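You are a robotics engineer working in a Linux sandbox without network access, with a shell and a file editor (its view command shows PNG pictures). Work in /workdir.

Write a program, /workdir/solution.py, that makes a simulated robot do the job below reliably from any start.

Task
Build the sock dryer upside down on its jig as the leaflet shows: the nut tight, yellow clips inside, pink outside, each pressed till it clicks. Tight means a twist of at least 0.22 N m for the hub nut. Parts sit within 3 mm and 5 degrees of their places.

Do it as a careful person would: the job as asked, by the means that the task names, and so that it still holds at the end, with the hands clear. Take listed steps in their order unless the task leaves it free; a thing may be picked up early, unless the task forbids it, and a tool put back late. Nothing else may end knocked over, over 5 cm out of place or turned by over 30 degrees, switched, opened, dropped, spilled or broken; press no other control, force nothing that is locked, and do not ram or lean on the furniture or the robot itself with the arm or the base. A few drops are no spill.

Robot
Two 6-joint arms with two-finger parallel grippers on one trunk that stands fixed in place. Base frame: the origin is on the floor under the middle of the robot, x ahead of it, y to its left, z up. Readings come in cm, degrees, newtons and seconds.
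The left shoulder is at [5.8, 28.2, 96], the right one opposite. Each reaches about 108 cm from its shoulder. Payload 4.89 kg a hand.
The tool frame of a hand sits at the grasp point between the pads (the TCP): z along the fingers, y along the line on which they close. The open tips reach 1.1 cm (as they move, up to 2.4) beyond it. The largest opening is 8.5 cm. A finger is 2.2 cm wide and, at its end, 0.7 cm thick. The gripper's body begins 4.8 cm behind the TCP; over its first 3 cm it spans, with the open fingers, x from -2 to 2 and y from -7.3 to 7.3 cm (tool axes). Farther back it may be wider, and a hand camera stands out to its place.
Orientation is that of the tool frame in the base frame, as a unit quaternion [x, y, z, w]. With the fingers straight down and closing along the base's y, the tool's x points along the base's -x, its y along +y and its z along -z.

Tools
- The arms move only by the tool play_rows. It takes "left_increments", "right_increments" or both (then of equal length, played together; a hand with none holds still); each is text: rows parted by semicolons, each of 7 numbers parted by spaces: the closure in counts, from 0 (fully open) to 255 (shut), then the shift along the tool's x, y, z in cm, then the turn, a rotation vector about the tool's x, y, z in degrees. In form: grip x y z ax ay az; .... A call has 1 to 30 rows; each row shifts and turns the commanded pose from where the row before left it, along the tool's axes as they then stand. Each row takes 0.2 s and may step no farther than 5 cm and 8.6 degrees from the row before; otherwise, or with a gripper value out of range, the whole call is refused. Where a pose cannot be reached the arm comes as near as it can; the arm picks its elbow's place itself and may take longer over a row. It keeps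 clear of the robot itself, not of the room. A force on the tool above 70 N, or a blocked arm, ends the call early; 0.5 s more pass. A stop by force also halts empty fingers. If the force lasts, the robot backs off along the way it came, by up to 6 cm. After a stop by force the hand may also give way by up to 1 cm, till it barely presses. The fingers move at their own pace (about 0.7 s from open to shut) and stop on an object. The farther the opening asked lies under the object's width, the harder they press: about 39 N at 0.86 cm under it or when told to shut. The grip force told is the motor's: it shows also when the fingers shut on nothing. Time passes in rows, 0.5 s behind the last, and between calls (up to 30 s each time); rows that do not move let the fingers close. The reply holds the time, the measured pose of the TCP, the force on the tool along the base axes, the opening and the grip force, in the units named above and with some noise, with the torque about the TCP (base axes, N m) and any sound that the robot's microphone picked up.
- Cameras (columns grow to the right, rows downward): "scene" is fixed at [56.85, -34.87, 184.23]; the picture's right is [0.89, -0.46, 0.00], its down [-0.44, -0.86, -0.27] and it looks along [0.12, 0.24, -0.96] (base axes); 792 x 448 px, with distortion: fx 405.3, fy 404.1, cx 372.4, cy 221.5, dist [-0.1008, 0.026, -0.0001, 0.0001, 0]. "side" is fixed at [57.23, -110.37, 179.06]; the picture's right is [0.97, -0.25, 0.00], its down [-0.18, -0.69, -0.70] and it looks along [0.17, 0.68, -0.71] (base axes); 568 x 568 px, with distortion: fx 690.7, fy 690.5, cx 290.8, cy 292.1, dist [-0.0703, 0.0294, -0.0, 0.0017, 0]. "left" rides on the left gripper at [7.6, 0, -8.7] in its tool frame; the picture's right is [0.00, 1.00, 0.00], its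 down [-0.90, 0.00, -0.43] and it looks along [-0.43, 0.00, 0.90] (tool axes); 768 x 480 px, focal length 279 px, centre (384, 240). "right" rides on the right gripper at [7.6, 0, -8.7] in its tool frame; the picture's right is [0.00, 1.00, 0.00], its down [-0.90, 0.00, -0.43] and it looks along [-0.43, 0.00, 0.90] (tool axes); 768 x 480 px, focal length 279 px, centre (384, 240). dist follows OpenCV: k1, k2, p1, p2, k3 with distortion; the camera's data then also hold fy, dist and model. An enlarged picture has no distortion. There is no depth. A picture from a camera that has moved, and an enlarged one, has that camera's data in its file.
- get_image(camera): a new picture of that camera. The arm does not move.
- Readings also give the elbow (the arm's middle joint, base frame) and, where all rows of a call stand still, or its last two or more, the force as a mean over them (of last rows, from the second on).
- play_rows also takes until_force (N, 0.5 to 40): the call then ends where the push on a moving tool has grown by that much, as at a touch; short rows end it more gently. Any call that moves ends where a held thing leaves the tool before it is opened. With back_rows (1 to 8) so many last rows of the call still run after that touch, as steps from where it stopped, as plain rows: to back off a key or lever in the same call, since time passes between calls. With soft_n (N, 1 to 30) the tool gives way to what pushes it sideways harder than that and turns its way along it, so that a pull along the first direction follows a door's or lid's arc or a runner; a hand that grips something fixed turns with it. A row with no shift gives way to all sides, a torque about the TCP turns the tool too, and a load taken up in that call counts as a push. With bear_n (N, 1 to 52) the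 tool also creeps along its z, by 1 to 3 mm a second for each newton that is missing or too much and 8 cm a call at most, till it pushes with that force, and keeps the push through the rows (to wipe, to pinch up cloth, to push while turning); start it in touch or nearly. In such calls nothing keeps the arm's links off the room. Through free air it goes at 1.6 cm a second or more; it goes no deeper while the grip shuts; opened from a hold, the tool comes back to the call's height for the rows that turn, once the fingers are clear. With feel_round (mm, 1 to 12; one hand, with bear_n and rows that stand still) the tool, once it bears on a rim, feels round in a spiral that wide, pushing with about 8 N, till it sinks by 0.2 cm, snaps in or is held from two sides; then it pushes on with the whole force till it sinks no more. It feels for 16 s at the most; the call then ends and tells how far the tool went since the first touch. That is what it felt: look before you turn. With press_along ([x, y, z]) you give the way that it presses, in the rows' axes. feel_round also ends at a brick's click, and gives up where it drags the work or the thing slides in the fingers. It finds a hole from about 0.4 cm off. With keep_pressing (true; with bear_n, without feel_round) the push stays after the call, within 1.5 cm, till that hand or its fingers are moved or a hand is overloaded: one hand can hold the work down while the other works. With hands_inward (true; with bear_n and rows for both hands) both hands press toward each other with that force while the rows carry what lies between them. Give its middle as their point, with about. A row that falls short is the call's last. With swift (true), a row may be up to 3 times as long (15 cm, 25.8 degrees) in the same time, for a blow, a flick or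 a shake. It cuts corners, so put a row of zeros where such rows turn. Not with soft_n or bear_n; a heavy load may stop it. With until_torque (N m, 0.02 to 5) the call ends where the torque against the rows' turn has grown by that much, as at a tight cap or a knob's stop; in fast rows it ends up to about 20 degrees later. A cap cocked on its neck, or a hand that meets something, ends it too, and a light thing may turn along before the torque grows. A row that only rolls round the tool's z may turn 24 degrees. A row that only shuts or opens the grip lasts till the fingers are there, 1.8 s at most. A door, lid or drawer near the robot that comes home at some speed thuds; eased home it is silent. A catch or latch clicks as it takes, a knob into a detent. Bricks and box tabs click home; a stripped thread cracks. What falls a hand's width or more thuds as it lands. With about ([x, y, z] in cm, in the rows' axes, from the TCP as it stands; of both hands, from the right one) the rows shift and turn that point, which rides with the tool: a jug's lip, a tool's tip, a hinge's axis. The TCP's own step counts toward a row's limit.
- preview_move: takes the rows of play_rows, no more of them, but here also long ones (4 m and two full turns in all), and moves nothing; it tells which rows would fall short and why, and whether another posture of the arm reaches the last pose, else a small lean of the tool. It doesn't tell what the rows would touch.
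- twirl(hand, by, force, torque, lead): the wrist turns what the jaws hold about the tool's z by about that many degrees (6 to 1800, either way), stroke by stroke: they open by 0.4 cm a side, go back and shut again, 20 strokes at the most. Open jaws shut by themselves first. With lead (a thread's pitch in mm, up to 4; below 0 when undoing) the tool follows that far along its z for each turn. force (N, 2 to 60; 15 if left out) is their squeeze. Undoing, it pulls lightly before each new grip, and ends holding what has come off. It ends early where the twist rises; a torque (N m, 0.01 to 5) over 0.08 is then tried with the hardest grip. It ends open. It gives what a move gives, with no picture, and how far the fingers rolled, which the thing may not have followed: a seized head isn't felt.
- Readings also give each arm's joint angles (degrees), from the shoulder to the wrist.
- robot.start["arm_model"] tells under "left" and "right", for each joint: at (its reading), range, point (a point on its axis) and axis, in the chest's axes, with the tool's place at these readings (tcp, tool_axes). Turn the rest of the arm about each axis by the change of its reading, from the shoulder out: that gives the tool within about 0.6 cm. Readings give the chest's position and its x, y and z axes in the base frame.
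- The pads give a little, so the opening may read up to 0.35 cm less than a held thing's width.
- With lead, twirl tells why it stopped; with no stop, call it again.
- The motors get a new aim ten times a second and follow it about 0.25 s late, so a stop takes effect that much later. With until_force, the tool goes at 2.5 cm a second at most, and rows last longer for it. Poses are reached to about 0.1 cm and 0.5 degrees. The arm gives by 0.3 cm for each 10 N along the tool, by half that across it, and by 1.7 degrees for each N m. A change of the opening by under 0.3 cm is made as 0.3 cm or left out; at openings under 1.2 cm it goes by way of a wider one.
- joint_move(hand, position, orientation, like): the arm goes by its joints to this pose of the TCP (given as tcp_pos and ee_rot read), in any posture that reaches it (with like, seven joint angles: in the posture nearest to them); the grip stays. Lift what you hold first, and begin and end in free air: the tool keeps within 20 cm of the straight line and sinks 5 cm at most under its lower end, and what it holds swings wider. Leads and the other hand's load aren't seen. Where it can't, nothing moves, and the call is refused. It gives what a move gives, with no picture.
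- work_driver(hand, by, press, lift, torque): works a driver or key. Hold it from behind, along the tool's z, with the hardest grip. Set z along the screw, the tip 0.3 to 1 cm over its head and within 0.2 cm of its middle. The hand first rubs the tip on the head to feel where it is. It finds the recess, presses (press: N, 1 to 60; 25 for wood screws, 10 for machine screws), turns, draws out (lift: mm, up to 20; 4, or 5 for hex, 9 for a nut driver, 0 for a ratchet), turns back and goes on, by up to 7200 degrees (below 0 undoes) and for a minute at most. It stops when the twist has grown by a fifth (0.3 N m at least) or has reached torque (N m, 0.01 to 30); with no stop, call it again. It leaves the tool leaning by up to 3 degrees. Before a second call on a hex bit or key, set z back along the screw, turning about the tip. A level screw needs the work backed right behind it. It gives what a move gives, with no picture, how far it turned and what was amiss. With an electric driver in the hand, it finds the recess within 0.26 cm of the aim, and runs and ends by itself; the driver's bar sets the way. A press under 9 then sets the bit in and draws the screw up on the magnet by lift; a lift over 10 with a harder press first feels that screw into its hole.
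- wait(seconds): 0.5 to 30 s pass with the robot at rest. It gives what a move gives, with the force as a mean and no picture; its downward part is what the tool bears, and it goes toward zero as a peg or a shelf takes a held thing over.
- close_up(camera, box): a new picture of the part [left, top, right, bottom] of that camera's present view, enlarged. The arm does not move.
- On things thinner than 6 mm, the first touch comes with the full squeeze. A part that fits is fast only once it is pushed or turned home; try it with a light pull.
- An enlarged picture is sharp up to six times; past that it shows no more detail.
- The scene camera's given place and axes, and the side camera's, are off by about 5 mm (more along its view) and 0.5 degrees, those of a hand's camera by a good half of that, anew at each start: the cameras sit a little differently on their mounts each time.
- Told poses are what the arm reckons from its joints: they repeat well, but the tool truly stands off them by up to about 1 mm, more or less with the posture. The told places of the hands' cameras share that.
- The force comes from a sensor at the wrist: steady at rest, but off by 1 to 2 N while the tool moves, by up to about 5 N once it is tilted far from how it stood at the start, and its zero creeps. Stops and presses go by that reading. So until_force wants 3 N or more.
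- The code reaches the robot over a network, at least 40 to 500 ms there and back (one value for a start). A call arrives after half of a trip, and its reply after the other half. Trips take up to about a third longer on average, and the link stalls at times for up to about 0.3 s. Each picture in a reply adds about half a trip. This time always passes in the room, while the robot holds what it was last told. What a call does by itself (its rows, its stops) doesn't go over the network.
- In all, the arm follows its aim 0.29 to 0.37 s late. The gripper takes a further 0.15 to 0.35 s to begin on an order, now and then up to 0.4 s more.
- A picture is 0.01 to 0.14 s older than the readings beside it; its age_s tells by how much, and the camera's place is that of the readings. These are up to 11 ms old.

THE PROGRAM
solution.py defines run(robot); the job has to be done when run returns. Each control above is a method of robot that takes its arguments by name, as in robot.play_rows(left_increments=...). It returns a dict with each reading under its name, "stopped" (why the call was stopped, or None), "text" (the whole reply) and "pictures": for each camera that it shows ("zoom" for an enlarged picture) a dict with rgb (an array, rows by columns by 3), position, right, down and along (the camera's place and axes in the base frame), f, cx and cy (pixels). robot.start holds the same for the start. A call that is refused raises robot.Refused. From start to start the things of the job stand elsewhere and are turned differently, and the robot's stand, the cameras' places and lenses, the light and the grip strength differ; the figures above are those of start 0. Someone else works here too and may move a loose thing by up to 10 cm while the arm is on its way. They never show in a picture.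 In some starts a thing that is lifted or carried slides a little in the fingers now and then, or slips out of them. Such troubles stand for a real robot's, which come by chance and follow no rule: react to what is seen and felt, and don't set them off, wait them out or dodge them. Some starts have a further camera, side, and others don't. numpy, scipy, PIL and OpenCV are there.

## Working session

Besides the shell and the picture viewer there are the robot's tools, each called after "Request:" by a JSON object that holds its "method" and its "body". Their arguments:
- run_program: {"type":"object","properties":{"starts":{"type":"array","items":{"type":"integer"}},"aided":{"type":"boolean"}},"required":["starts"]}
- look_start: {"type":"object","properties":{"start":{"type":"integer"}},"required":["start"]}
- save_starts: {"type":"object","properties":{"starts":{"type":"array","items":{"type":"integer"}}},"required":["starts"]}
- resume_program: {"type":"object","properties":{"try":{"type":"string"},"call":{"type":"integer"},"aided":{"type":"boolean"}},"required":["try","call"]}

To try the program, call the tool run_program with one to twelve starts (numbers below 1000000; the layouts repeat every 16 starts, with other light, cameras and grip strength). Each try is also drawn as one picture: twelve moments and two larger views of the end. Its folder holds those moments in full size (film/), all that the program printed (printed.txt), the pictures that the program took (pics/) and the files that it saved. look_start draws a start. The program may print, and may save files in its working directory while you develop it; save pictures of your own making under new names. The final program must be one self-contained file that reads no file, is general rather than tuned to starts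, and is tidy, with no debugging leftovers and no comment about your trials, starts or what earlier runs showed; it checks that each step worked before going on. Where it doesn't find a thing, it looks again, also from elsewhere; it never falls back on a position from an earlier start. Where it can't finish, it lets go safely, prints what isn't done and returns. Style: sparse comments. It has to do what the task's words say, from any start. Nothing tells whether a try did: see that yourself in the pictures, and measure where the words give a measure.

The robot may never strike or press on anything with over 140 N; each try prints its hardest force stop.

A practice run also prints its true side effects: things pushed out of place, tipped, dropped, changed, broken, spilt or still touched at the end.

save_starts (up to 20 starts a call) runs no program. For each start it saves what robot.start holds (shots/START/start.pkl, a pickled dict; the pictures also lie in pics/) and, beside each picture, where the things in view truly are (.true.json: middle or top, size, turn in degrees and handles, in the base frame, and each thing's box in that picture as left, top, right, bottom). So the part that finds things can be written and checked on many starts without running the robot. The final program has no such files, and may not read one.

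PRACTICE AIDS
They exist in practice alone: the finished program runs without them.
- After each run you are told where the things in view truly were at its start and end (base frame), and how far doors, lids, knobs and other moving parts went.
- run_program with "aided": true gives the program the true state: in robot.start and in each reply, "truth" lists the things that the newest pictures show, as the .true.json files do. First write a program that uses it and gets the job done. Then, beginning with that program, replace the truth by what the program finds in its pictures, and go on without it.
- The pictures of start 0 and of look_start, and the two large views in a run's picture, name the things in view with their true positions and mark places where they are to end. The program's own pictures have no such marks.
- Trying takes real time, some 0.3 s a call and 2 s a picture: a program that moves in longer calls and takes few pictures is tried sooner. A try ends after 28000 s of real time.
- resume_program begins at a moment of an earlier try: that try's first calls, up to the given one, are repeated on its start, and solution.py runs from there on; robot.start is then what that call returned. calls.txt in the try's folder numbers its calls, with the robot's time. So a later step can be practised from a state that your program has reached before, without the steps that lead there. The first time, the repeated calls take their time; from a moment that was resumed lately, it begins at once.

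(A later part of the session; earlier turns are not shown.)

```bash
cd /workdir; cat src/f_look.py
```

```text
# ---------------------------------------------------------------- moving about and finding things

class Lookout(World):
    def __init__(self, robot):
        super().__init__()
        self.robot = robot
        self.hands = [Hand(robot, "left"), Hand(robot, "right")]
        self.scene_shift, self.overview = np.eye(4), None
        self.empty_places, self.last_seen, self.puzzles = [], {}, 0

    def travel(self, hand, goal, margin=1.2):
        for _ in range(2):
            balls = hand_balls(max(hand.opening, hand.width))
            if hand.part:
                balls = np.vstack([balls, placed(hand.held, hand.part.balls())])
            stops = [goal] if self.jig is None else self.room(hand.part).route(hand.side, hand.pose, goal, balls, margin)
            if not hand.move(*stops, settle=1):
                raise Trouble(f"the {NAME[hand.part.kind]} slipped out" if hand.part and "left the tool" in hand.stopped
                              else f"the {hand.side} hand was stopped on its way")
            if distance(hand.pose, goal) < 1 and np.linalg.norm(turn_between(hand.pose, goal)) < 3:
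                return
        raise Trouble(f"the {hand.side} hand fell short")

    def park(self, hand):
        if not hand.is_at_rest():
            self.travel(hand, hand.rest, 2.5)

    def go(self, hand, goal):
        """Goes by a clear way, with the other hand at rest."""
        self.park(self.other(hand))
        self.travel(hand, goal)

    def other(self, hand):
        return self.hands[hand is self.hands[0]]

    def nearest_hand(self, point):
        return self.hands[int(point[1] < 0)]

    def look_at(self, hand, point, size=None, turn=None):
        """Brings the hand's camera over a point, or with `turn` to a side of it, as far as the arm reaches."""
        yaw = np.degrees(np.arctan2(point[1] - hand.sign * SHOULDER_Y, point[0] - SHOULDER_X))
        room = self.room()
        for tilt, away in ((0, 15), (15, 15), (30, 15), (40, 20), (45, 28), (50, 38)):
            T = tool((0, 0, 0), yaw, tilt) @ flat(0, 0, 0, turn or 0)
            T = shifted(T, point - apply(T, (3.4 if turn is None else -1, 0, away)))
            if reaches(hand.side, T) and room.clearance(hand.side, T, hand_balls(hand.width)) > 2:
                self.go(hand, T)
                return hand.look(point, size)
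        raise Trouble("no place to look from")

    def scene(self, at=None, size=None):
        """A picture from the scene camera; with `at`, enlarged to about `size` cm around that point."""
        for hand in self.hands:
            self.park(hand)
        if at is None:
            self.overview = view = View(self.robot.get_image(camera="scene")["pictures"]["scene"])
        else:
            corners = self.overview.project(at + np.array(rings((size / 2, 0))))
            box = np.clip([corners.min(0), corners.max(0)], 0, self.overview.size).astype(int)
            view = View(self.robot.close_up(camera="scene", box=box.ravel().tolist())["pictures"]["zoom"])
        view.camera = self.scene_shift @ view.told
        return view

    def find_fixtures(self):
        view = self.scene()
        jigs = search_jig(view)
        if not jigs:
            raise Trouble("the jig isn't in sight")
        seen, _ = fit_pose([view], JIG_EDGES, jigs[0], reaches=COARSE)
        self.jig = seen
        fits = [fit_pose([view], LEAFLET_EDGES, place, reaches=(2, 1, 0.6, 0.3)) for place in search_leaflet(view)
                if distance(place, self.jig) < 55]
        leaflet, fit = max(fits, key=lambda entry: entry[1].share(), default=(None, None))
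        self.leaflet = leaflet if fit and fit.share() > 0.55 else None
        for hand in self.hands:
            self.calibrate(hand)
        self.jig = self.hands[0].jig
        self.scene_shift = self.jig @ inv(seen)
        if self.leaflet is not None:
            self.leaflet = self.scene_shift @ self.leaflet
        view.camera = self.scene_shift @ view.told
        fits = [fit_pose([view], tagged(BLOCK_EDGES, OUTLINE), place, reaches=COARSE) for place in search_blocks(view)
                if distance(place, self.jig) > PLATE_HALF]
        self.blocks = [place for place, fit in fits if fit.share() > 0.4]
        dbg("fixtures", self.jig[:3, 3], self.leaflet is not None and (self.leaflet[:2, 3], yaw_of(self.leaflet)), [(b[:2, 3], yaw_of(b)) for b in self.blocks])
        self.list_parts(view)

    def calibrate(self, hand):
        """Finds how the hand's camera sits, and where the jig is for this hand, from four sides."""
        hub, views = self.jig[:3, 3], []
        over = hub + (-3, 4 * hand.sign, 16)
        for T in (tool(over, 100 * hand.sign), tool(over), tool(over, -100 * hand.sign),
                  tool(hub + (3, -2 * hand.sign, 13), -25 * hand.sign, 25)):
            self.go(hand, within_reach(hand.side, T))
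            views.append(hand.look())
        items = [(view, JIG_EDGES, lambda x, view=view: inv(view.told @ pose(x[:3], x[3:6])) @ self.jig @ flat(x[6], x[7], 0, x[8]))
                 for view in views]
        fit = Fit(items, np.zeros(9), [0.4] * 6 + [2, 2, 3], (2.5, 1.2, 0.6, 0.3, 0.15, 0.08))
        dbg("calib", fit.x, fit.share(), fit.share(OUTLINE), fit.share(SLOT), fit.share(PIN))
        if fit.share() < 0.5:
            raise Trouble("the jig doesn't look as it should")
        hand.correction = pose(fit.x[:3], fit.x[3:6])
        hand.jig = self.jig @ flat(fit.x[6], fit.x[7], 0, fit.x[8])

    def on_leaflet(self, view, point):
        if self.leaflet is None:
            return False
        board = inv(self.leaflet @ pose(turn=(0, LEAFLET_LEAN, 0)))
        eye, at = apply(board, [view.camera[:3, 3], point])
        _, y, z = eye + (at - eye) * eye[0] / (eye[0] - at[0])
        return at[0] > 0 and abs(y) < LEAFLET_HALF and 0 < z < LEAFLET_LENGTH

    def list_parts(self, view):
        """Adds what lies loose and isn't listed, the likeliest first."""
        found = []
        for score, place in search_arms(view):
            place, fit = fit_pose([view], ARM_EDGES, place, reaches=COARSE[1:])
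            found.append((score + fit.share(OUTLINE, END), Part("arm", place)))
        for score, place in search_nuts(view)[:12]:
            place, fit = fit_pose([view], NUT_EDGES, place, reaches=COARSE[:3])
            found.append((2 * fit.share(), Part("nut", place)))
        for place in self.holes():
            found += [(1 + clip_shows(view, place, kind).mean(), Part(kind, place)) for kind in SOCKET_AT]
        for score, part in sorted(found, key=lambda entry: -entry[0]):
            taken = [other.middle() for other in self.parts if other.kind == part.kind] + self.empty_places
            if score > 1.3 and len(self.of_kind(part.kind)) < COUNT[part.kind] and not self.on_leaflet(view, part.middle()) \
                    and all(np.linalg.norm((point - part.middle())[:2]) > 1.5 for point in taken):
                self.parts.append(part)
                dbg("  listed", part.kind, part.middle(), yaw_of(part.pose), score) if part.kind in ("arm", "nut") else 0

    def hide_parts(self, view, kinds, but=None, margin=0.2):
        for part in self.parts:
            place = next((hand.pose @ hand.held for hand in self.hands if hand.part is part), part.pose)
            corners = apply(place, part.corners(margin))
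            if part.kind in kinds and part is not but and apply(inv(view.camera), corners)[:, 2].min() > 2:
                view.hide(corners)
        return view

    def lose(self, part):
        self.parts = [other for other in self.parts if other is not part]
        self.last_seen[part.kind] = part.middle()
        return Trouble(f"the {NAME[part.kind]} isn't where it was")

    def locate(self, part):
        """Looks at a loose arm or nut from close by."""
        view = self.look_at(self.nearest_hand(part.middle()), part.middle(), 24)
        region = dict(middle=part.middle(), half=(14, 14))
        if part.kind == "arm":
            guesses = [place @ flat(ARM_MIDDLE, 0, 0, turn) @ flat(-ARM_MIDDLE, 0, 0)
                       for _, place in search_arms(view, **region) for turn in (0, 180)]
        else:
            guesses = [place for _, place in search_nuts(view, **region)]
        fits = [fit_pose([view], part_edges(part.kind), place, reaches=COARSE[1:] + (0.08,)) for place in guesses
                if np.linalg.norm(Part(part.kind, place).middle() - part.middle()) < 2.5]
        place, fit = max(fits, key=lambda entry: entry[1].share(), default=(None, None))
        dbg("locate", part.kind, [(p[:2, 3], round(yaw_of(p)), [round(f.share(t), 2) for t in (OUTLINE, END, HOLE, BORE)]) for p, f in fits])
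        if not fit or fit.share() < 0.5 or part.kind == "arm" and is_wrong_side_up([view], place):
            self.empty_places.append(part.middle())
            raise self.lose(part)
        part.pose = place

    def inspect(self, kind, spot):
        """Looks from three sides for a part that may lie anyhow."""
        hand = self.nearest_hand(spot)
        views = [self.hide_parts(self.look_at(hand, spot, 20, turn + (0, 35, -35)[self.puzzles % 3]), {kind, *SOCKET_AT})
                 for turn in (-115, 0, 115)]
        place, fit = fit_fallen(views, kind, spot, self.room())
        dbg("inspect", kind, spot, fit and (place[:3], fit.share(), len(fit.good), truth_of(self.robot, kind, place)))
        if not fit or fit.share() < (0.37 if kind in SOCKET_AT else 0.5):
            self.puzzles += 1
            return False
        if kind == "arm" and is_wrong_side_up(views, place):
            place = place @ pose((0, 0, ARM_TOP), (180, 0, 0))
        part = Part(kind, place)
        part.fallen = True
        part.settle()
        dbg("settled", part.pose[:3, 3] - place[:3, 3], truth_of(self.robot, kind, part.pose))
        self.parts.append(part)
        return True

    def find_again(self, kind):
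        """Looks for a missing part where it was last, then in the scene picture, then all over the table."""
        last = self.last_seen.pop(kind, None)
        places = [] if last is None else [np.array([*last[:2], TABLE])]
        tried = []
        for place in places + [None] + [apply(self.jig, (x, y, 0)) for y in (0, 28, -28, 50, -50) for x in (-10, 12)]:
            view = self.scene() if place is None else self.look_at(self.nearest_hand(place), place)
            spots = search_spots(self.hide_parts(view, {kind}, margin=0.7), kind)
            spots = [spot for spot in spots if not self.on_leaflet(view, spot) and spot[0] < self.jig[0, 3] + 32]
            dbg("spots", kind, place, spots)
            for spot in spots[:3]:
                if all(np.linalg.norm(spot - other) > 3 for other in tried):
                    tried.append(spot)
                    if self.inspect(kind, spot):
                        return
        raise Trouble(f"no {NAME[kind]} in sight")

    def measure(self, hand, part, reaches=FINE):
        """Makes sure of a resting part from where the hand is."""
        view = hand.look(part.middle(), 14 if part.kind == "arm" else 9)
        if part.fallen:
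            self.hide_parts(view, {part.kind, *SOCKET_AT}, but=part)
        standing = part.kind in SOCKET_AT and lean_of(part.pose) < 12
        spread = (0.3, 0.3, 0.02, 1, 1, 4) if standing else (0.1, 0.1, 0.02, 0.05, 0.05, 3) if part.fallen else LEVEL
        place, fit = fit_pose([view], part_edges(part.kind, PEG if standing else None), part.pose, spread, reaches,
                              pose(part.middle()))
        dbg("measure", part.kind, fit.x, fit.share(), len(fit.good), truth_of(self.robot, part.kind, place))
        if fit.share() < (0.3 if part.fallen else 0.42):
            raise self.lose(part)
        part.pose = place

    def measure_held(self, hand, views):
        """Finds how the part sits in the fingers. Returns whether it has slid down or swung in them."""
        kind, before = hand.part.kind, hand.pose @ hand.held
        contact = hand.contact()
        spread = {"arm": (0.4, 0.08, 0.1, 1.5, 3, 1), "nut": (0.3, 0.3, 0.05, 1, 1, 0.05)}.get(kind, (0.1, 0.06, 0.08, 0.4, 2, 0.5))
        place, fit = fit_pose(views, part_edges(kind), before, spread, frame=contact)
        dbg("held", kind, fit.x, fit.share(), len(fit.good), truth_of(self.robot, kind, place))
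        has_slid = False
        if fit.share() < 0.88:
            guesses = [contact @ pose((0, 0, -slide), (0, swing, 0)) @ inv(contact) @ before
                       for swing in range(-12, 13, 4) for slide in (0.15, 0.45, 0.75)]
            spread = (0.3, 0.15, 0.3, 1.5, 4, 1.5) if kind == "arm" else (0.03, 0.06, 0.3, 0.4, 4, 0.5)
            slid = best_fit(views, kind, guesses, spread, lambda guess: contact, (FINE, FINE[2:]))
            dbg("slid", slid[1].share(), len(slid[1].good), (inv(contact) @ slid[0] @ inv(before) @ contact)[:3, 3], turn_between(contact, slid[0] @ inv(before) @ contact), truth_of(self.robot, kind, slid[0]))
            has_slid = rating(kind, *slid) > rating(kind, place, fit) + 5 + 0.15 * len(fit.good)
            if has_slid:
                dbg("SLID")
                place, fit = slid
        if fit.share() < 0.45:
            raise Trouble(f"the {NAME[kind]} isn't in the hand as it should be")
        hand.held = inv(hand.pose) @ place
        return has_slid

    def measure_jig(self, hand, views):
        edges = JIG_EDGES if len(self.built("arm")) < 6 else tagged(JIG_EDGES, OUTLINE)
        jig, fit = fit_pose(views, edges, hand.jig, (0.2, 0.2, 0.02, 0.05, 0.05, 0.3))
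        dbg("jig", fit.x, [round(fit.share(t), 2) for t in (OUTLINE, RIB, SLOT, PIN)])
        return jig

    def measure_hole(self, hand, views, place):
        """Finds a socket by its arm, or a hole by its block."""
        bases = [(np.linalg.norm(arm.middle() - place[:3, 3]), arm.pose, arm) for arm in self.built("arm").values()]
        _, base, arm = min(bases + [(distance(block, place), block, None) for block in self.blocks], key=lambda entry: entry[0])
        edges, spread = (ARM_EDGES, (0.12, 0.12, 0.02, 0.05, 0.05, 2)) if arm else (BLOCK_EDGES, LEVEL)
        guess = hand.jig @ inv(self.jig) @ base
        found, fit = fit_pose(views, edges, guess, spread, (0.8,) + FINE)
        dbg("base", fit.x, [round(fit.share(t), 2) for t in (OUTLINE, END, BORE)], len(fit.good))
        if fit.share() < 0.3:
            return place
        if arm:
            arm.pose = self.jig @ inv(hand.jig) @ found
        return found @ inv(guess) @ place

    def measure_dryer(self):
        """Looks at the whole dryer from above. Returns how far each arm is turned off its slot."""
        view = self.hide_parts(self.scene(self.jig[:3, 3], 36), SOCKET_AT)
        jig, _ = fit_pose([view], tagged(JIG_EDGES, OUTLINE), self.jig, (0.3, 0.3, 0.3, 0.05, 0.05, 0.3))
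        view.camera = self.jig @ inv(jig) @ view.camera
        local = inv(view.camera) @ self.jig

        def hub(x):
            return flat(x[0], x[1], 0, x[2])

        def arm(x, k):
            return self.seats("arm", hub(x), SPOKES[k])[0] @ flat(0, 0, 0, x[3 + k])

        sides = tagged(ARM_EDGES[ARM_EDGES[:, 0] > 2.2], OUTLINE, END)
        items = [(view, HOOK_EDGES, lambda x: local @ hub(x)),
                 (view, NUT_EDGES, lambda x: local @ self.seats("nut", hub(x), 0)[0])]
        items += [(view, sides, lambda x, k=k: local @ arm(x, k)) for k in range(6)]
        spread = [0.2, 0.2, 2] + [3] * 6
        fits = [Fit(items, [0] * 3 + [swing] * 6, spread, (0.8,) + FINE) for swing in (-4, 0, 4)]
        swings = [max(fits, key=lambda fit: fit.good[fit.owners == 2 + k].sum()).x[3 + k] for k in range(6)]
        fit = Fit(items, [0] * 3 + swings, spread, FINE)
        dbg("dryer", fit.x, np.array([fit.good[fit.owners == k].mean() for k in range(8)]), (inv(self.jig) @ jig)[:3, 3])
        if fit.share() < 0.4:
            raise Trouble("the dryer doesn't look as it should")
        for k, spoke in enumerate(SPOKES):
            self.built("arm")[spoke].pose = self.jig @ arm(fit.x, k)
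        for kind in SOCKET_AT:
            for spoke, clip in self.built(kind).items():
                clip.pose = self.seats(kind, self.jig, spoke)[0]
                if clip_shows(view, clip.pose, kind).max() < 0.3:
                    raise self.lose(clip)
        return dict(zip(SPOKES, fit.x[3:]))
```

```bash
cd /workdir; cat src/a_core.py src/b_parts.py
```

```text
"""Builds the sock dryer on its jig: six arms, the hub nut, the yellow clips, the pink clips.

Lengths are in cm and angles in degrees. A pose is a 4x4 matrix in the base frame.
"""
import copy
import itertools

import cv2
import numpy as np
from scipy import ndimage
from scipy.spatial import ConvexHull
from scipy.spatial.transform import Rotation

UP = np.array([0.0, 0.0, 1.0])


# ---------------------------------------------------------------- poses

def rot(vector):
    return cv2.Rodrigues(np.radians(np.asarray(vector, float)))[0]


def pose(position=(0, 0, 0), turn=(0, 0, 0)):
    T = np.eye(4)
    T[:3, :3] = rot(turn) if np.ndim(turn) == 1 else turn
    T[:3, 3] = position
    return T


def flat(x, y, z, yaw=0.0):
    return pose((x, y, z), (0, 0, yaw))


def inv(T):
    return pose(-T[:3, :3].T @ T[:3, 3], T[:3, :3].T)


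def apply(T, points):
    return np.asarray(points, float) @ T[:3, :3].T + T[:3, 3]


def shifted(T, step):
    return pose(T[:3, 3] + step, T[:3, :3])


def raised(T, height):
    return shifted(T, height * UP)


def turn_between(A, B):
    """Rotation vector from A to B in A's axes."""
    return Rotation.from_matrix(A[:3, :3].T @ B[:3, :3]).as_rotvec(degrees=True)


def distance(A, B):
    return float(np.linalg.norm(A[:3, 3] - B[:3, 3]))


def bearing(vector):
    return float(np.degrees(np.arctan2(vector[1], vector[0])))


def yaw_of(T):
    return bearing(T[:3, 0])


def lean_of(T):
    return float(np.degrees(np.arccos(np.clip(T[2, 2], -1, 1))))


def heading(yaw):
    return np.array([np.cos(np.radians(yaw)), np.sin(np.radians(yaw)), 0.0])


def tool(position, yaw=0.0, tilt=0.0, roll=0.0):
    """Fingers down, the camera looking along yaw; tilt swings the fingertips that way."""
    turn = rot((0, 0, yaw)) @ rot((roll, 0, 0)) @ rot((0, -tilt, 0)) @ np.diag([-1.0, 1.0, -1.0])
    return pose(position, turn)


# ---------------------------------------------------------------- pictures

class View:
    """A picture with its camera; `told` is the camera's pose as the robot gives it."""

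    def __init__(self, picture, correction=None):
        self.rgb = np.asarray(picture["rgb"], np.float32)
        self.smooth = cv2.GaussianBlur(self.rgb, (0, 0), 0.8)
        axes = np.array([picture["right"], picture["down"], picture["along"]], float).T
        self.told = pose(picture["position"], Rotation.from_matrix(axes).as_matrix())
        self.camera = self.told if correction is None else self.told @ correction
        self.focal = np.array([picture["f"], picture.get("fy", picture["f"])], float)
        self.centre = np.array([picture["cx"], picture["cy"]], float) - 0.5
        self.dist = picture.get("dist")
        self.size = np.array(self.rgb.shape[1::-1])
        self.hidden = np.zeros(self.rgb.shape[:2], np.uint8)

    def pixels(self, local):
        """Pixels of points given in the camera's frame."""
        xy = local[..., :2] / np.maximum(local[..., 2:], 0.5)
        if self.dist is not None:
            k1, k2, p1, p2, k3 = self.dist
            x, y = xy[..., 0], xy[..., 1]
            r2 = np.minimum(x * x + y * y, 2.0)
            gain = 1 + r2 * (k1 + r2 * (k2 + r2 * k3))
            xy = np.stack([x * gain + 2 * p1 * x * y + p2 * (r2 + 2 * x * x),
                           y * gain + p1 * (r2 + 2 * y * y) + 2 * p2 * x * y], -1)
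        return xy * self.focal + self.centre

    def project(self, points):
        return self.pixels(apply(inv(self.camera), points))

    def hide(self, corners):
        """Leaves out what a convex body with these corners covers."""
        cv2.fillConvexPoly(self.hidden, cv2.convexHull(self.project(corners).astype(np.int32)), 1)

    def without_shadows(self):
        view = copy.copy(self)
        view.smooth = 110 * self.smooth / (self.smooth.mean(2, keepdims=True) + 20)
        return view

    def shows(self, uv, margin=0):
        cell = np.clip(uv, margin, self.size - 1 - margin)
        return np.all(cell == uv, -1) & (self.hidden[cell[..., 1].astype(int), cell[..., 0].astype(int)] == 0)

    def sample(self, uv):
        grid = np.asarray(uv, np.float32)
        rows = grid.reshape(-1, grid.shape[-2], 2)
        values = cv2.remap(self.smooth, rows[..., 0], rows[..., 1], cv2.INTER_LINEAR,
                           borderMode=cv2.BORDER_REPLICATE)
        return values.reshape(grid.shape[:-1] + (3,))


# Colour weights that fall across an edge, from a part's face outward.
LIGHT = (0.33, 0.34, 0.33)
TEAL = (-1.0, 0.5, 0.5)
WOOD = (1.0, 0.0, -1.0)
WHITE = (-0.5, 0.0, 1.0)
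YELLOW = (0.25, 0.25, -1.0)
PINK = (0.45, -1.0, 0.35)


class Edges:
    """Sample points along a part's edges, in the part's frame.

    A point counts where the face `front` looks toward the camera and the face `back` away.
    """

    def __init__(self):
        self.rows = []

    def line(self, a, b, outward, colour, front=None, back=None, spacing=0.25, tag=0):
        a, b = np.array(a, float), np.array(b, float)
        length = np.linalg.norm(b - a)
        count = max(2, int(length / spacing + 0.37))
        for share in (np.arange(count) + 0.5) / count:
            self.point(a + share * (b - a), (b - a) / length, outward, colour, front, back, tag)

    def point(self, at, tangent, outward, colour, front=None, back=None, tag=0):
        faces = [np.zeros(3) if face is None else face for face in (front, back)]
        self.rows.append(np.concatenate([at, tangent, outward, colour, *faces, [tag]]))

    def circle(self, centre, radius, colour, sign=1, count=24, tag=0):
        for angle in np.arange(count) * 360.0 / count:
            out = heading(angle)
            self.point(centre + radius * out, heading(angle + 90), sign * out, colour, tag=tag)

    def wall(self, a, b, out, depth, colour, spacing=0.25, tag=0):
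        """The rim a-b of a top face and the foot of the wall below it."""
        a, b, out = np.array(a, float), np.array(b, float), np.array(out, float)
        self.line(a, b, out, colour, back=out, spacing=spacing, tag=tag)
        self.line(a, b, out, LIGHT, front=out, spacing=spacing, tag=tag)
        if depth:
            self.line(a - depth * UP, b - depth * UP, out, colour, front=out, spacing=2 * spacing, tag=tag)

    def table(self):
        return np.array(self.rows)


def tagged(edges, *tags):
    return edges[np.isin(edges[:, 18], tags)]


def find_edges(view, local, edges, reach):
    """Searches across each edge point, `local` being the part's pose in the camera's frame.

    Returns the rows of the points in view, the pixels found, the normals and the contrasts.
    """
    turn = local[:3, :3]
    points = apply(local, edges[:, 0:3])
    uv = view.pixels(points)
    front = np.sum(edges[:, 12:15] @ turn.T * points, 1)
    back = np.sum(edges[:, 15:18] @ turn.T * points, 1)
    rows = np.flatnonzero(view.shows(uv, 4) & (front <= 0) & (back >= 0) & (points[:, 2] > 2))
    if not len(rows):
        return rows, np.zeros((0, 2)), np.zeros((0, 2)), np.zeros(0)
    edges, points, uv = edges[rows], points[rows], uv[rows]
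    along = view.pixels(points + 0.01 * edges[:, 3:6] @ turn.T) - uv
    along /= np.linalg.norm(along, axis=1, keepdims=True) + 1e-9
    normal = along[:, ::-1] * [1, -1]
    out = view.pixels(points + 0.01 * edges[:, 6:9] @ turn.T) - uv
    normal *= np.where(np.sum(normal * out, 1) < 0, -1, 1)[:, None]

    scale = view.focal[0] / np.median(points[:, 2])
    span = float(np.clip(reach * scale, 2.0, 70.0))
    offsets = np.arange(-np.ceil(span) - 2, np.ceil(span) + 2.25, 0.5)
    line = uv[:, None] + offsets[None, :, None] * normal[:, None]
    spread = np.clip(0.04 * scale, 0.7, 3.0)
    colours = sum(view.sample(line + k * spread * along[:, None]) for k in (-2, -1, 0, 1, 2)) / 5
    profile = np.einsum("nkc,nc->nk", colours, edges[:, 9:12])
    fall = profile[:, :-4] - profile[:, 4:]
    offsets = offsets[2:-2]
    peak = (fall[:, 1:-1] >= fall[:, :-2]) & (fall[:, 1:-1] > fall[:, 2:])
    best = np.argmax(peak * fall[:, 1:-1] * np.exp(-0.7 * (offsets[1:-1] / span) ** 2), 1) + 1
    index = np.arange(len(rows))
    low, top, high = fall[index, best - 1], fall[index, best], fall[index, best + 1]
    fine = np.clip(0.25 * (high - low) / np.maximum(2 * top - low - high, 1e-6), -0.5, 0.5)
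    found = uv + (offsets[best] + fine)[:, None] * normal
    return rows, found, normal, top * peak[index, best - 1]


class Fit:
    """Fits parameters to edges. Each item is (view, edges, x -> the part's pose in that camera)."""

    def __init__(self, items, start, spread, reaches=(0.5, 0.25, 0.12, 0.06)):
        start, spread = np.array(start, float), np.array(spread, float)
        self.items, self.x = items, start.copy()
        for reach in reaches:
            self.match(reach)
            for step in range(5):
                errors = self.errors(self.x)
                slopes = np.stack([(self.errors(self.x + 1e-3 * unit) - errors) / 1e-3
                                   for unit in np.eye(len(start))], 1)
                limit = np.maximum(0.6, self.scales * reach * 0.6 ** (step + 1))
                weights = self.weights / (1 + (errors / limit) ** 2) ** 2 / np.maximum(limit, 1.0) ** 2
                normal = slopes.T @ (slopes * weights[:, None]) + np.diag(spread ** -2.0)
                pull = slopes.T @ (weights * errors) + (self.x - start) / spread ** 2
                self.x = self.x - np.linalg.solve(normal, pull)
        self.residuals = self.errors(self.x)
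        self.good = (self.weights > 0) & (np.abs(self.residuals) < np.maximum(0.8, 0.025 * self.scales))

    def match(self, reach):
        self.matches, weights, scales, tags, owners = [], [], [], [], []
        for number, (view, edges, place) in enumerate(self.items):
            local = place(self.x)
            rows, found, normal, contrast = find_edges(view, local, edges, reach)
            self.matches.append((edges[rows, :3], found, normal))
            weights.append(np.clip(contrast / 12.0, 0, 1) ** 2 * (contrast > 2.5))
            scales.append(view.focal[0] / apply(local, edges[rows, :3])[:, 2])
            tags.append(edges[rows, 18])
            owners.append(np.full(len(rows), number))
        self.weights, self.scales = np.concatenate(weights), np.concatenate(scales)
        self.tags, self.owners = np.concatenate(tags), np.concatenate(owners)

    def errors(self, x):
        return np.concatenate([np.sum((view.pixels(apply(place(x), points)) - found) * normal, 1)
                               for (view, _, place), (points, found, normal) in zip(self.items, self.matches)])

    def share(self, *tags):
        """The share of the points in view (with one of these tags) that lie on an edge."""
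        chosen = np.isin(self.tags, tags) if tags else np.ones(len(self.tags), bool)
        return float(self.good[chosen].mean()) if chosen.sum() >= 4 else 0.0


class Solid:
    """A part of one colour, made of convex pieces, for fitting its outline from any side."""

    def __init__(self, *pieces, spacing=0.15):
        self.planes, rows = [], []
        for number, corners in enumerate(pieces):
            hull = ConvexHull(corners)
            self.planes.append(hull.equations)
            for face, neighbours in enumerate(hull.neighbors):
                for corner, other in enumerate(neighbours):
                    front, back = hull.equations[face, :3], hull.equations[other, :3]
                    if front @ back < 0.9999:
                        edges = Edges()
                        a, b = hull.points[np.delete(hull.simplices[face], corner)]
                        edges.line(a, b, front + back, (0, 0, 0), front, back, spacing, tag=number)
                        rows += edges.rows
        self.table = np.array(rows)

    def outline(self, local, colour):
        """The edge points on the outline, `local` being the part's pose in the camera's frame."""
        eye = inv(local)[:3, 3]
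        rays = self.table[:, :3] - eye
        keep = (np.sum(self.table[:, 12:15] * rays, 1) < 0) & (np.sum(self.table[:, 15:18] * rays, 1) > 0)
        table, rays = self.table[keep], rays[keep]
        keep = np.ones(len(table), bool)
        for number, planes in enumerate(self.planes):
            slope = rays @ planes[:, :3].T
            cross = (-0.01 - planes[:, :3] @ eye - planes[:, 3]) / np.where(slope == 0, 1e-9, slope)
            covered = np.where(slope < 0, cross, -np.inf).max(1) < np.where(slope >= 0, cross, np.inf).min(1)
            keep &= ~covered | (table[:, 18] == number)
        table = table[keep]
        table[:, 9:12], table[:, 12:18] = colour, 0
        return table


def rings(*levels, count=12):
    """Corners of a round piece from (radius, height) pairs."""
    return [radius * heading(360.0 * (k + 0.5) / count) + height * UP for radius, height in levels for k in range(count)]


# ---------------------------------------------------------------- the parts

TABLE = 74.0

# Jig: origin on the table under the hub's stud, x toward the middle of a side of its plate.
PLATE_HALF, PLATE_TOP, RIB_TOP = 15.4, 0.8, 1.6
HUB_RADIUS, HUB_TOP, STUD_RADIUS, STUD_TOP = 3.6, 2.72, 0.8, 4.07
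PIN_CIRCLE = 2.3
SPOKES = (30, 90, 150, -150, -90, -30)
HOOK_MIDDLE, HOOK_RADIUS, HOOK_WIRE, HOOK_HEIGHT = 11.25, 2.33, 0.3, 1.22

# Arm: origin under its pin hole, x toward the sockets.
ARM_START, ARM_END, ARM_HALF, ARM_TOP, COLLAR_TOP = -0.75, 13.75, 0.7, 1.2, 1.4
ARM_MIDDLE = (ARM_START + ARM_END) / 2
SOCKET_AT = {"yellow": 6.85, "pink": 12.5}

# Nut: origin under its middle.
NUT_RADIUS, NUT_FLANGE, KNOB_RADIUS, NUT_TOP = 3.3, 0.4, 1.8, 2.4

# Clip: origin at the peg's tip, z toward the jaws, y across its flat faces.
CLIP_HALF, PEG_LENGTH, CLIP_TOP = 0.59, 1.0, 6.8
CLIP_OUTLINE = ((1.0, 1.82), (0.53, 5.5), (0.28, CLIP_TOP))
LEVER_INSIDE = ((-0.05, CLIP_TOP), (-0.05, 4.4), (0.77, 1.79))

# Block that holds the clips: origin on the table under its middle, x along it.
BLOCK_HALF, BLOCK_TOP = (7.5, 4.5), 1.6
BLOCK_HOLES = [(x, y) for x in (-5.5, 0.0, 5.5) for y in (-2.8, 2.8)]

# Leaflet: origin at the middle of its foot, x toward its back.
LEAFLET_HALF, LEAFLET_LENGTH, LEAFLET_LEAN = 21.15, 30.3, 30.0

COUNT = {"arm": 6, "nut": 1, "yellow": 6, "pink": 6}
NAME = {"arm": "arm", "nut": "hub nut", "yellow": "yellow clip", "pink": "pink clip"}
COLOUR = {"arm": "teal", "yellow": "yellow", "pink": "pink"}
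OUTLINE, SLOT, RIB, PIN, END, HOLE, BORE = range(1, 8)
PEG = 0


def jig_edges():
    edges = Edges()
    for spoke in SPOKES:
        out, side = heading(spoke - 30), heading(spoke + 60)
        middle = PLATE_HALF * out + PLATE_TOP * UP
        edges.wall(middle - 7.3 * side, middle + 7.3 * side, out, 0, WOOD, spacing=0.6, tag=OUTLINE)
        out, side = heading(spoke), heading(spoke + 90)
        for sign in (1, -1):
            slot, rib = 0.8 * sign * side + HUB_TOP * UP, 0.68 * sign * side + RIB_TOP * UP
            edges.line(slot + 1.6 * out, slot + 3.3 * out, -sign * side, LIGHT, spacing=0.15, tag=SLOT)
            edges.line(rib + 5 * out, rib + 14 * out, sign * side, LIGHT, spacing=0.8, tag=RIB)
        edges.circle(PIN_CIRCLE * out + 2.64 * UP, 0.3, LIGHT, count=8, tag=PIN)
    edges.circle(3.97 * UP, STUD_RADIUS, LIGHT, count=16, tag=PIN)
    return edges.table()


def hook_edges():
    edges = Edges()
    for start, end, y in ((4.6, 8.1, 0), (HOOK_MIDDLE - 0.5, HOOK_MIDDLE + 0.5, HOOK_RADIUS),
                          (HOOK_MIDDLE - 0.5, HOOK_MIDDLE + 0.5, -HOOK_RADIUS)):
        for sign in (1, -1):
            edges.line((start, y + sign * HOOK_WIRE, HOOK_HEIGHT), (end, y + sign * HOOK_WIRE, HOOK_HEIGHT),
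                       (0, sign, 0), WHITE, spacing=0.15, tag=RIB)
    return edges.table()


def arm_edges():
    edges = Edges()
    for sign in (1, -1):
        side = np.array([0, sign * ARM_HALF, ARM_TOP])
        edges.wall(side + (ARM_START + 0.1, 0, 0), side + (ARM_END - 0.1, 0, 0), (0, sign, 0), ARM_TOP, TEAL, tag=OUTLINE)
    for x, sign in ((ARM_START, -1), (ARM_END, 1)):
        edges.wall((x, -0.6, ARM_TOP), (x, 0.6, ARM_TOP), (sign, 0, 0), ARM_TOP, TEAL, spacing=0.1, tag=END)
    edges.circle(ARM_TOP * UP, 0.325, LIGHT, sign=-1, count=20, tag=HOLE)
    for x in SOCKET_AT.values():
        edges.circle(np.array([x, 0, 1.3]), 0.31, LIGHT, sign=-1, count=20, tag=BORE)
    return edges.table()


def nut_edges():
    edges = Edges()
    corners = rings((NUT_RADIUS, NUT_FLANGE), count=32)
    for k, corner in enumerate(corners):
        edges.wall(corners[k - 1], corner, heading(k * 360 / 32), NUT_FLANGE, LIGHT, spacing=0.3, tag=OUTLINE)
    return edges.table()


def block_edges():
    edges = Edges()
    x, y = BLOCK_HALF
    for sign in (1, -1):
        edges.wall((-x, sign * y, BLOCK_TOP), (x, sign * y, BLOCK_TOP), (0, sign, 0), BLOCK_TOP, WOOD, 0.5, OUTLINE)
        edges.wall((sign * x, -y, BLOCK_TOP), (sign * x, y, BLOCK_TOP), (sign, 0, 0), BLOCK_TOP, WOOD, 0.5, OUTLINE)
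    for hole in BLOCK_HOLES:
        edges.circle(np.array([*hole, BLOCK_TOP]), 0.345, LIGHT, sign=-1, count=20, tag=BORE)
    return edges.table()


def leaflet_edges():
    edges = Edges()
    slope = rot((0, LEAFLET_LEAN, 0)) @ UP
    edges.line((0, -LEAFLET_HALF, 0), (0, LEAFLET_HALF, 0), -slope, LIGHT, spacing=1.0, tag=OUTLINE)
    for sign in (1, -1):
        corner = np.array([0, sign * LEAFLET_HALF, 0])
        edges.line(corner, corner + LEAFLET_LENGTH * slope, (0, sign, 0), LIGHT, spacing=1.0, tag=END)
    return edges.table()


JIG_EDGES, HOOK_EDGES, ARM_EDGES, NUT_EDGES = jig_edges(), hook_edges(), arm_edges(), nut_edges()
BLOCK_EDGES, LEAFLET_EDGES = block_edges(), leaflet_edges()
ARM_SOLID = Solid([(x, y, z) for x in (ARM_START, ARM_END) for y in (-ARM_HALF, ARM_HALF) for z in (0, ARM_TOP)],
                  *(np.add(rings((0.65, ARM_TOP), (0.65, COLLAR_TOP)), (x, 0, 0)) for x in SOCKET_AT.values()))
CLIP_SOLID = Solid(rings((0.21, 0), (0.285, 0.08), (0.285, 1.1)), rings((0.64, PEG_LENGTH), (0.64, 1.35)),
                   rings((0.25, 1.25), (0.25, 4)),
                   *([(i * x, k * CLIP_HALF, z) for x, z in CLIP_OUTLINE + LEVER_INSIDE for k in (1, -1)] for i in (1, -1)))
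```

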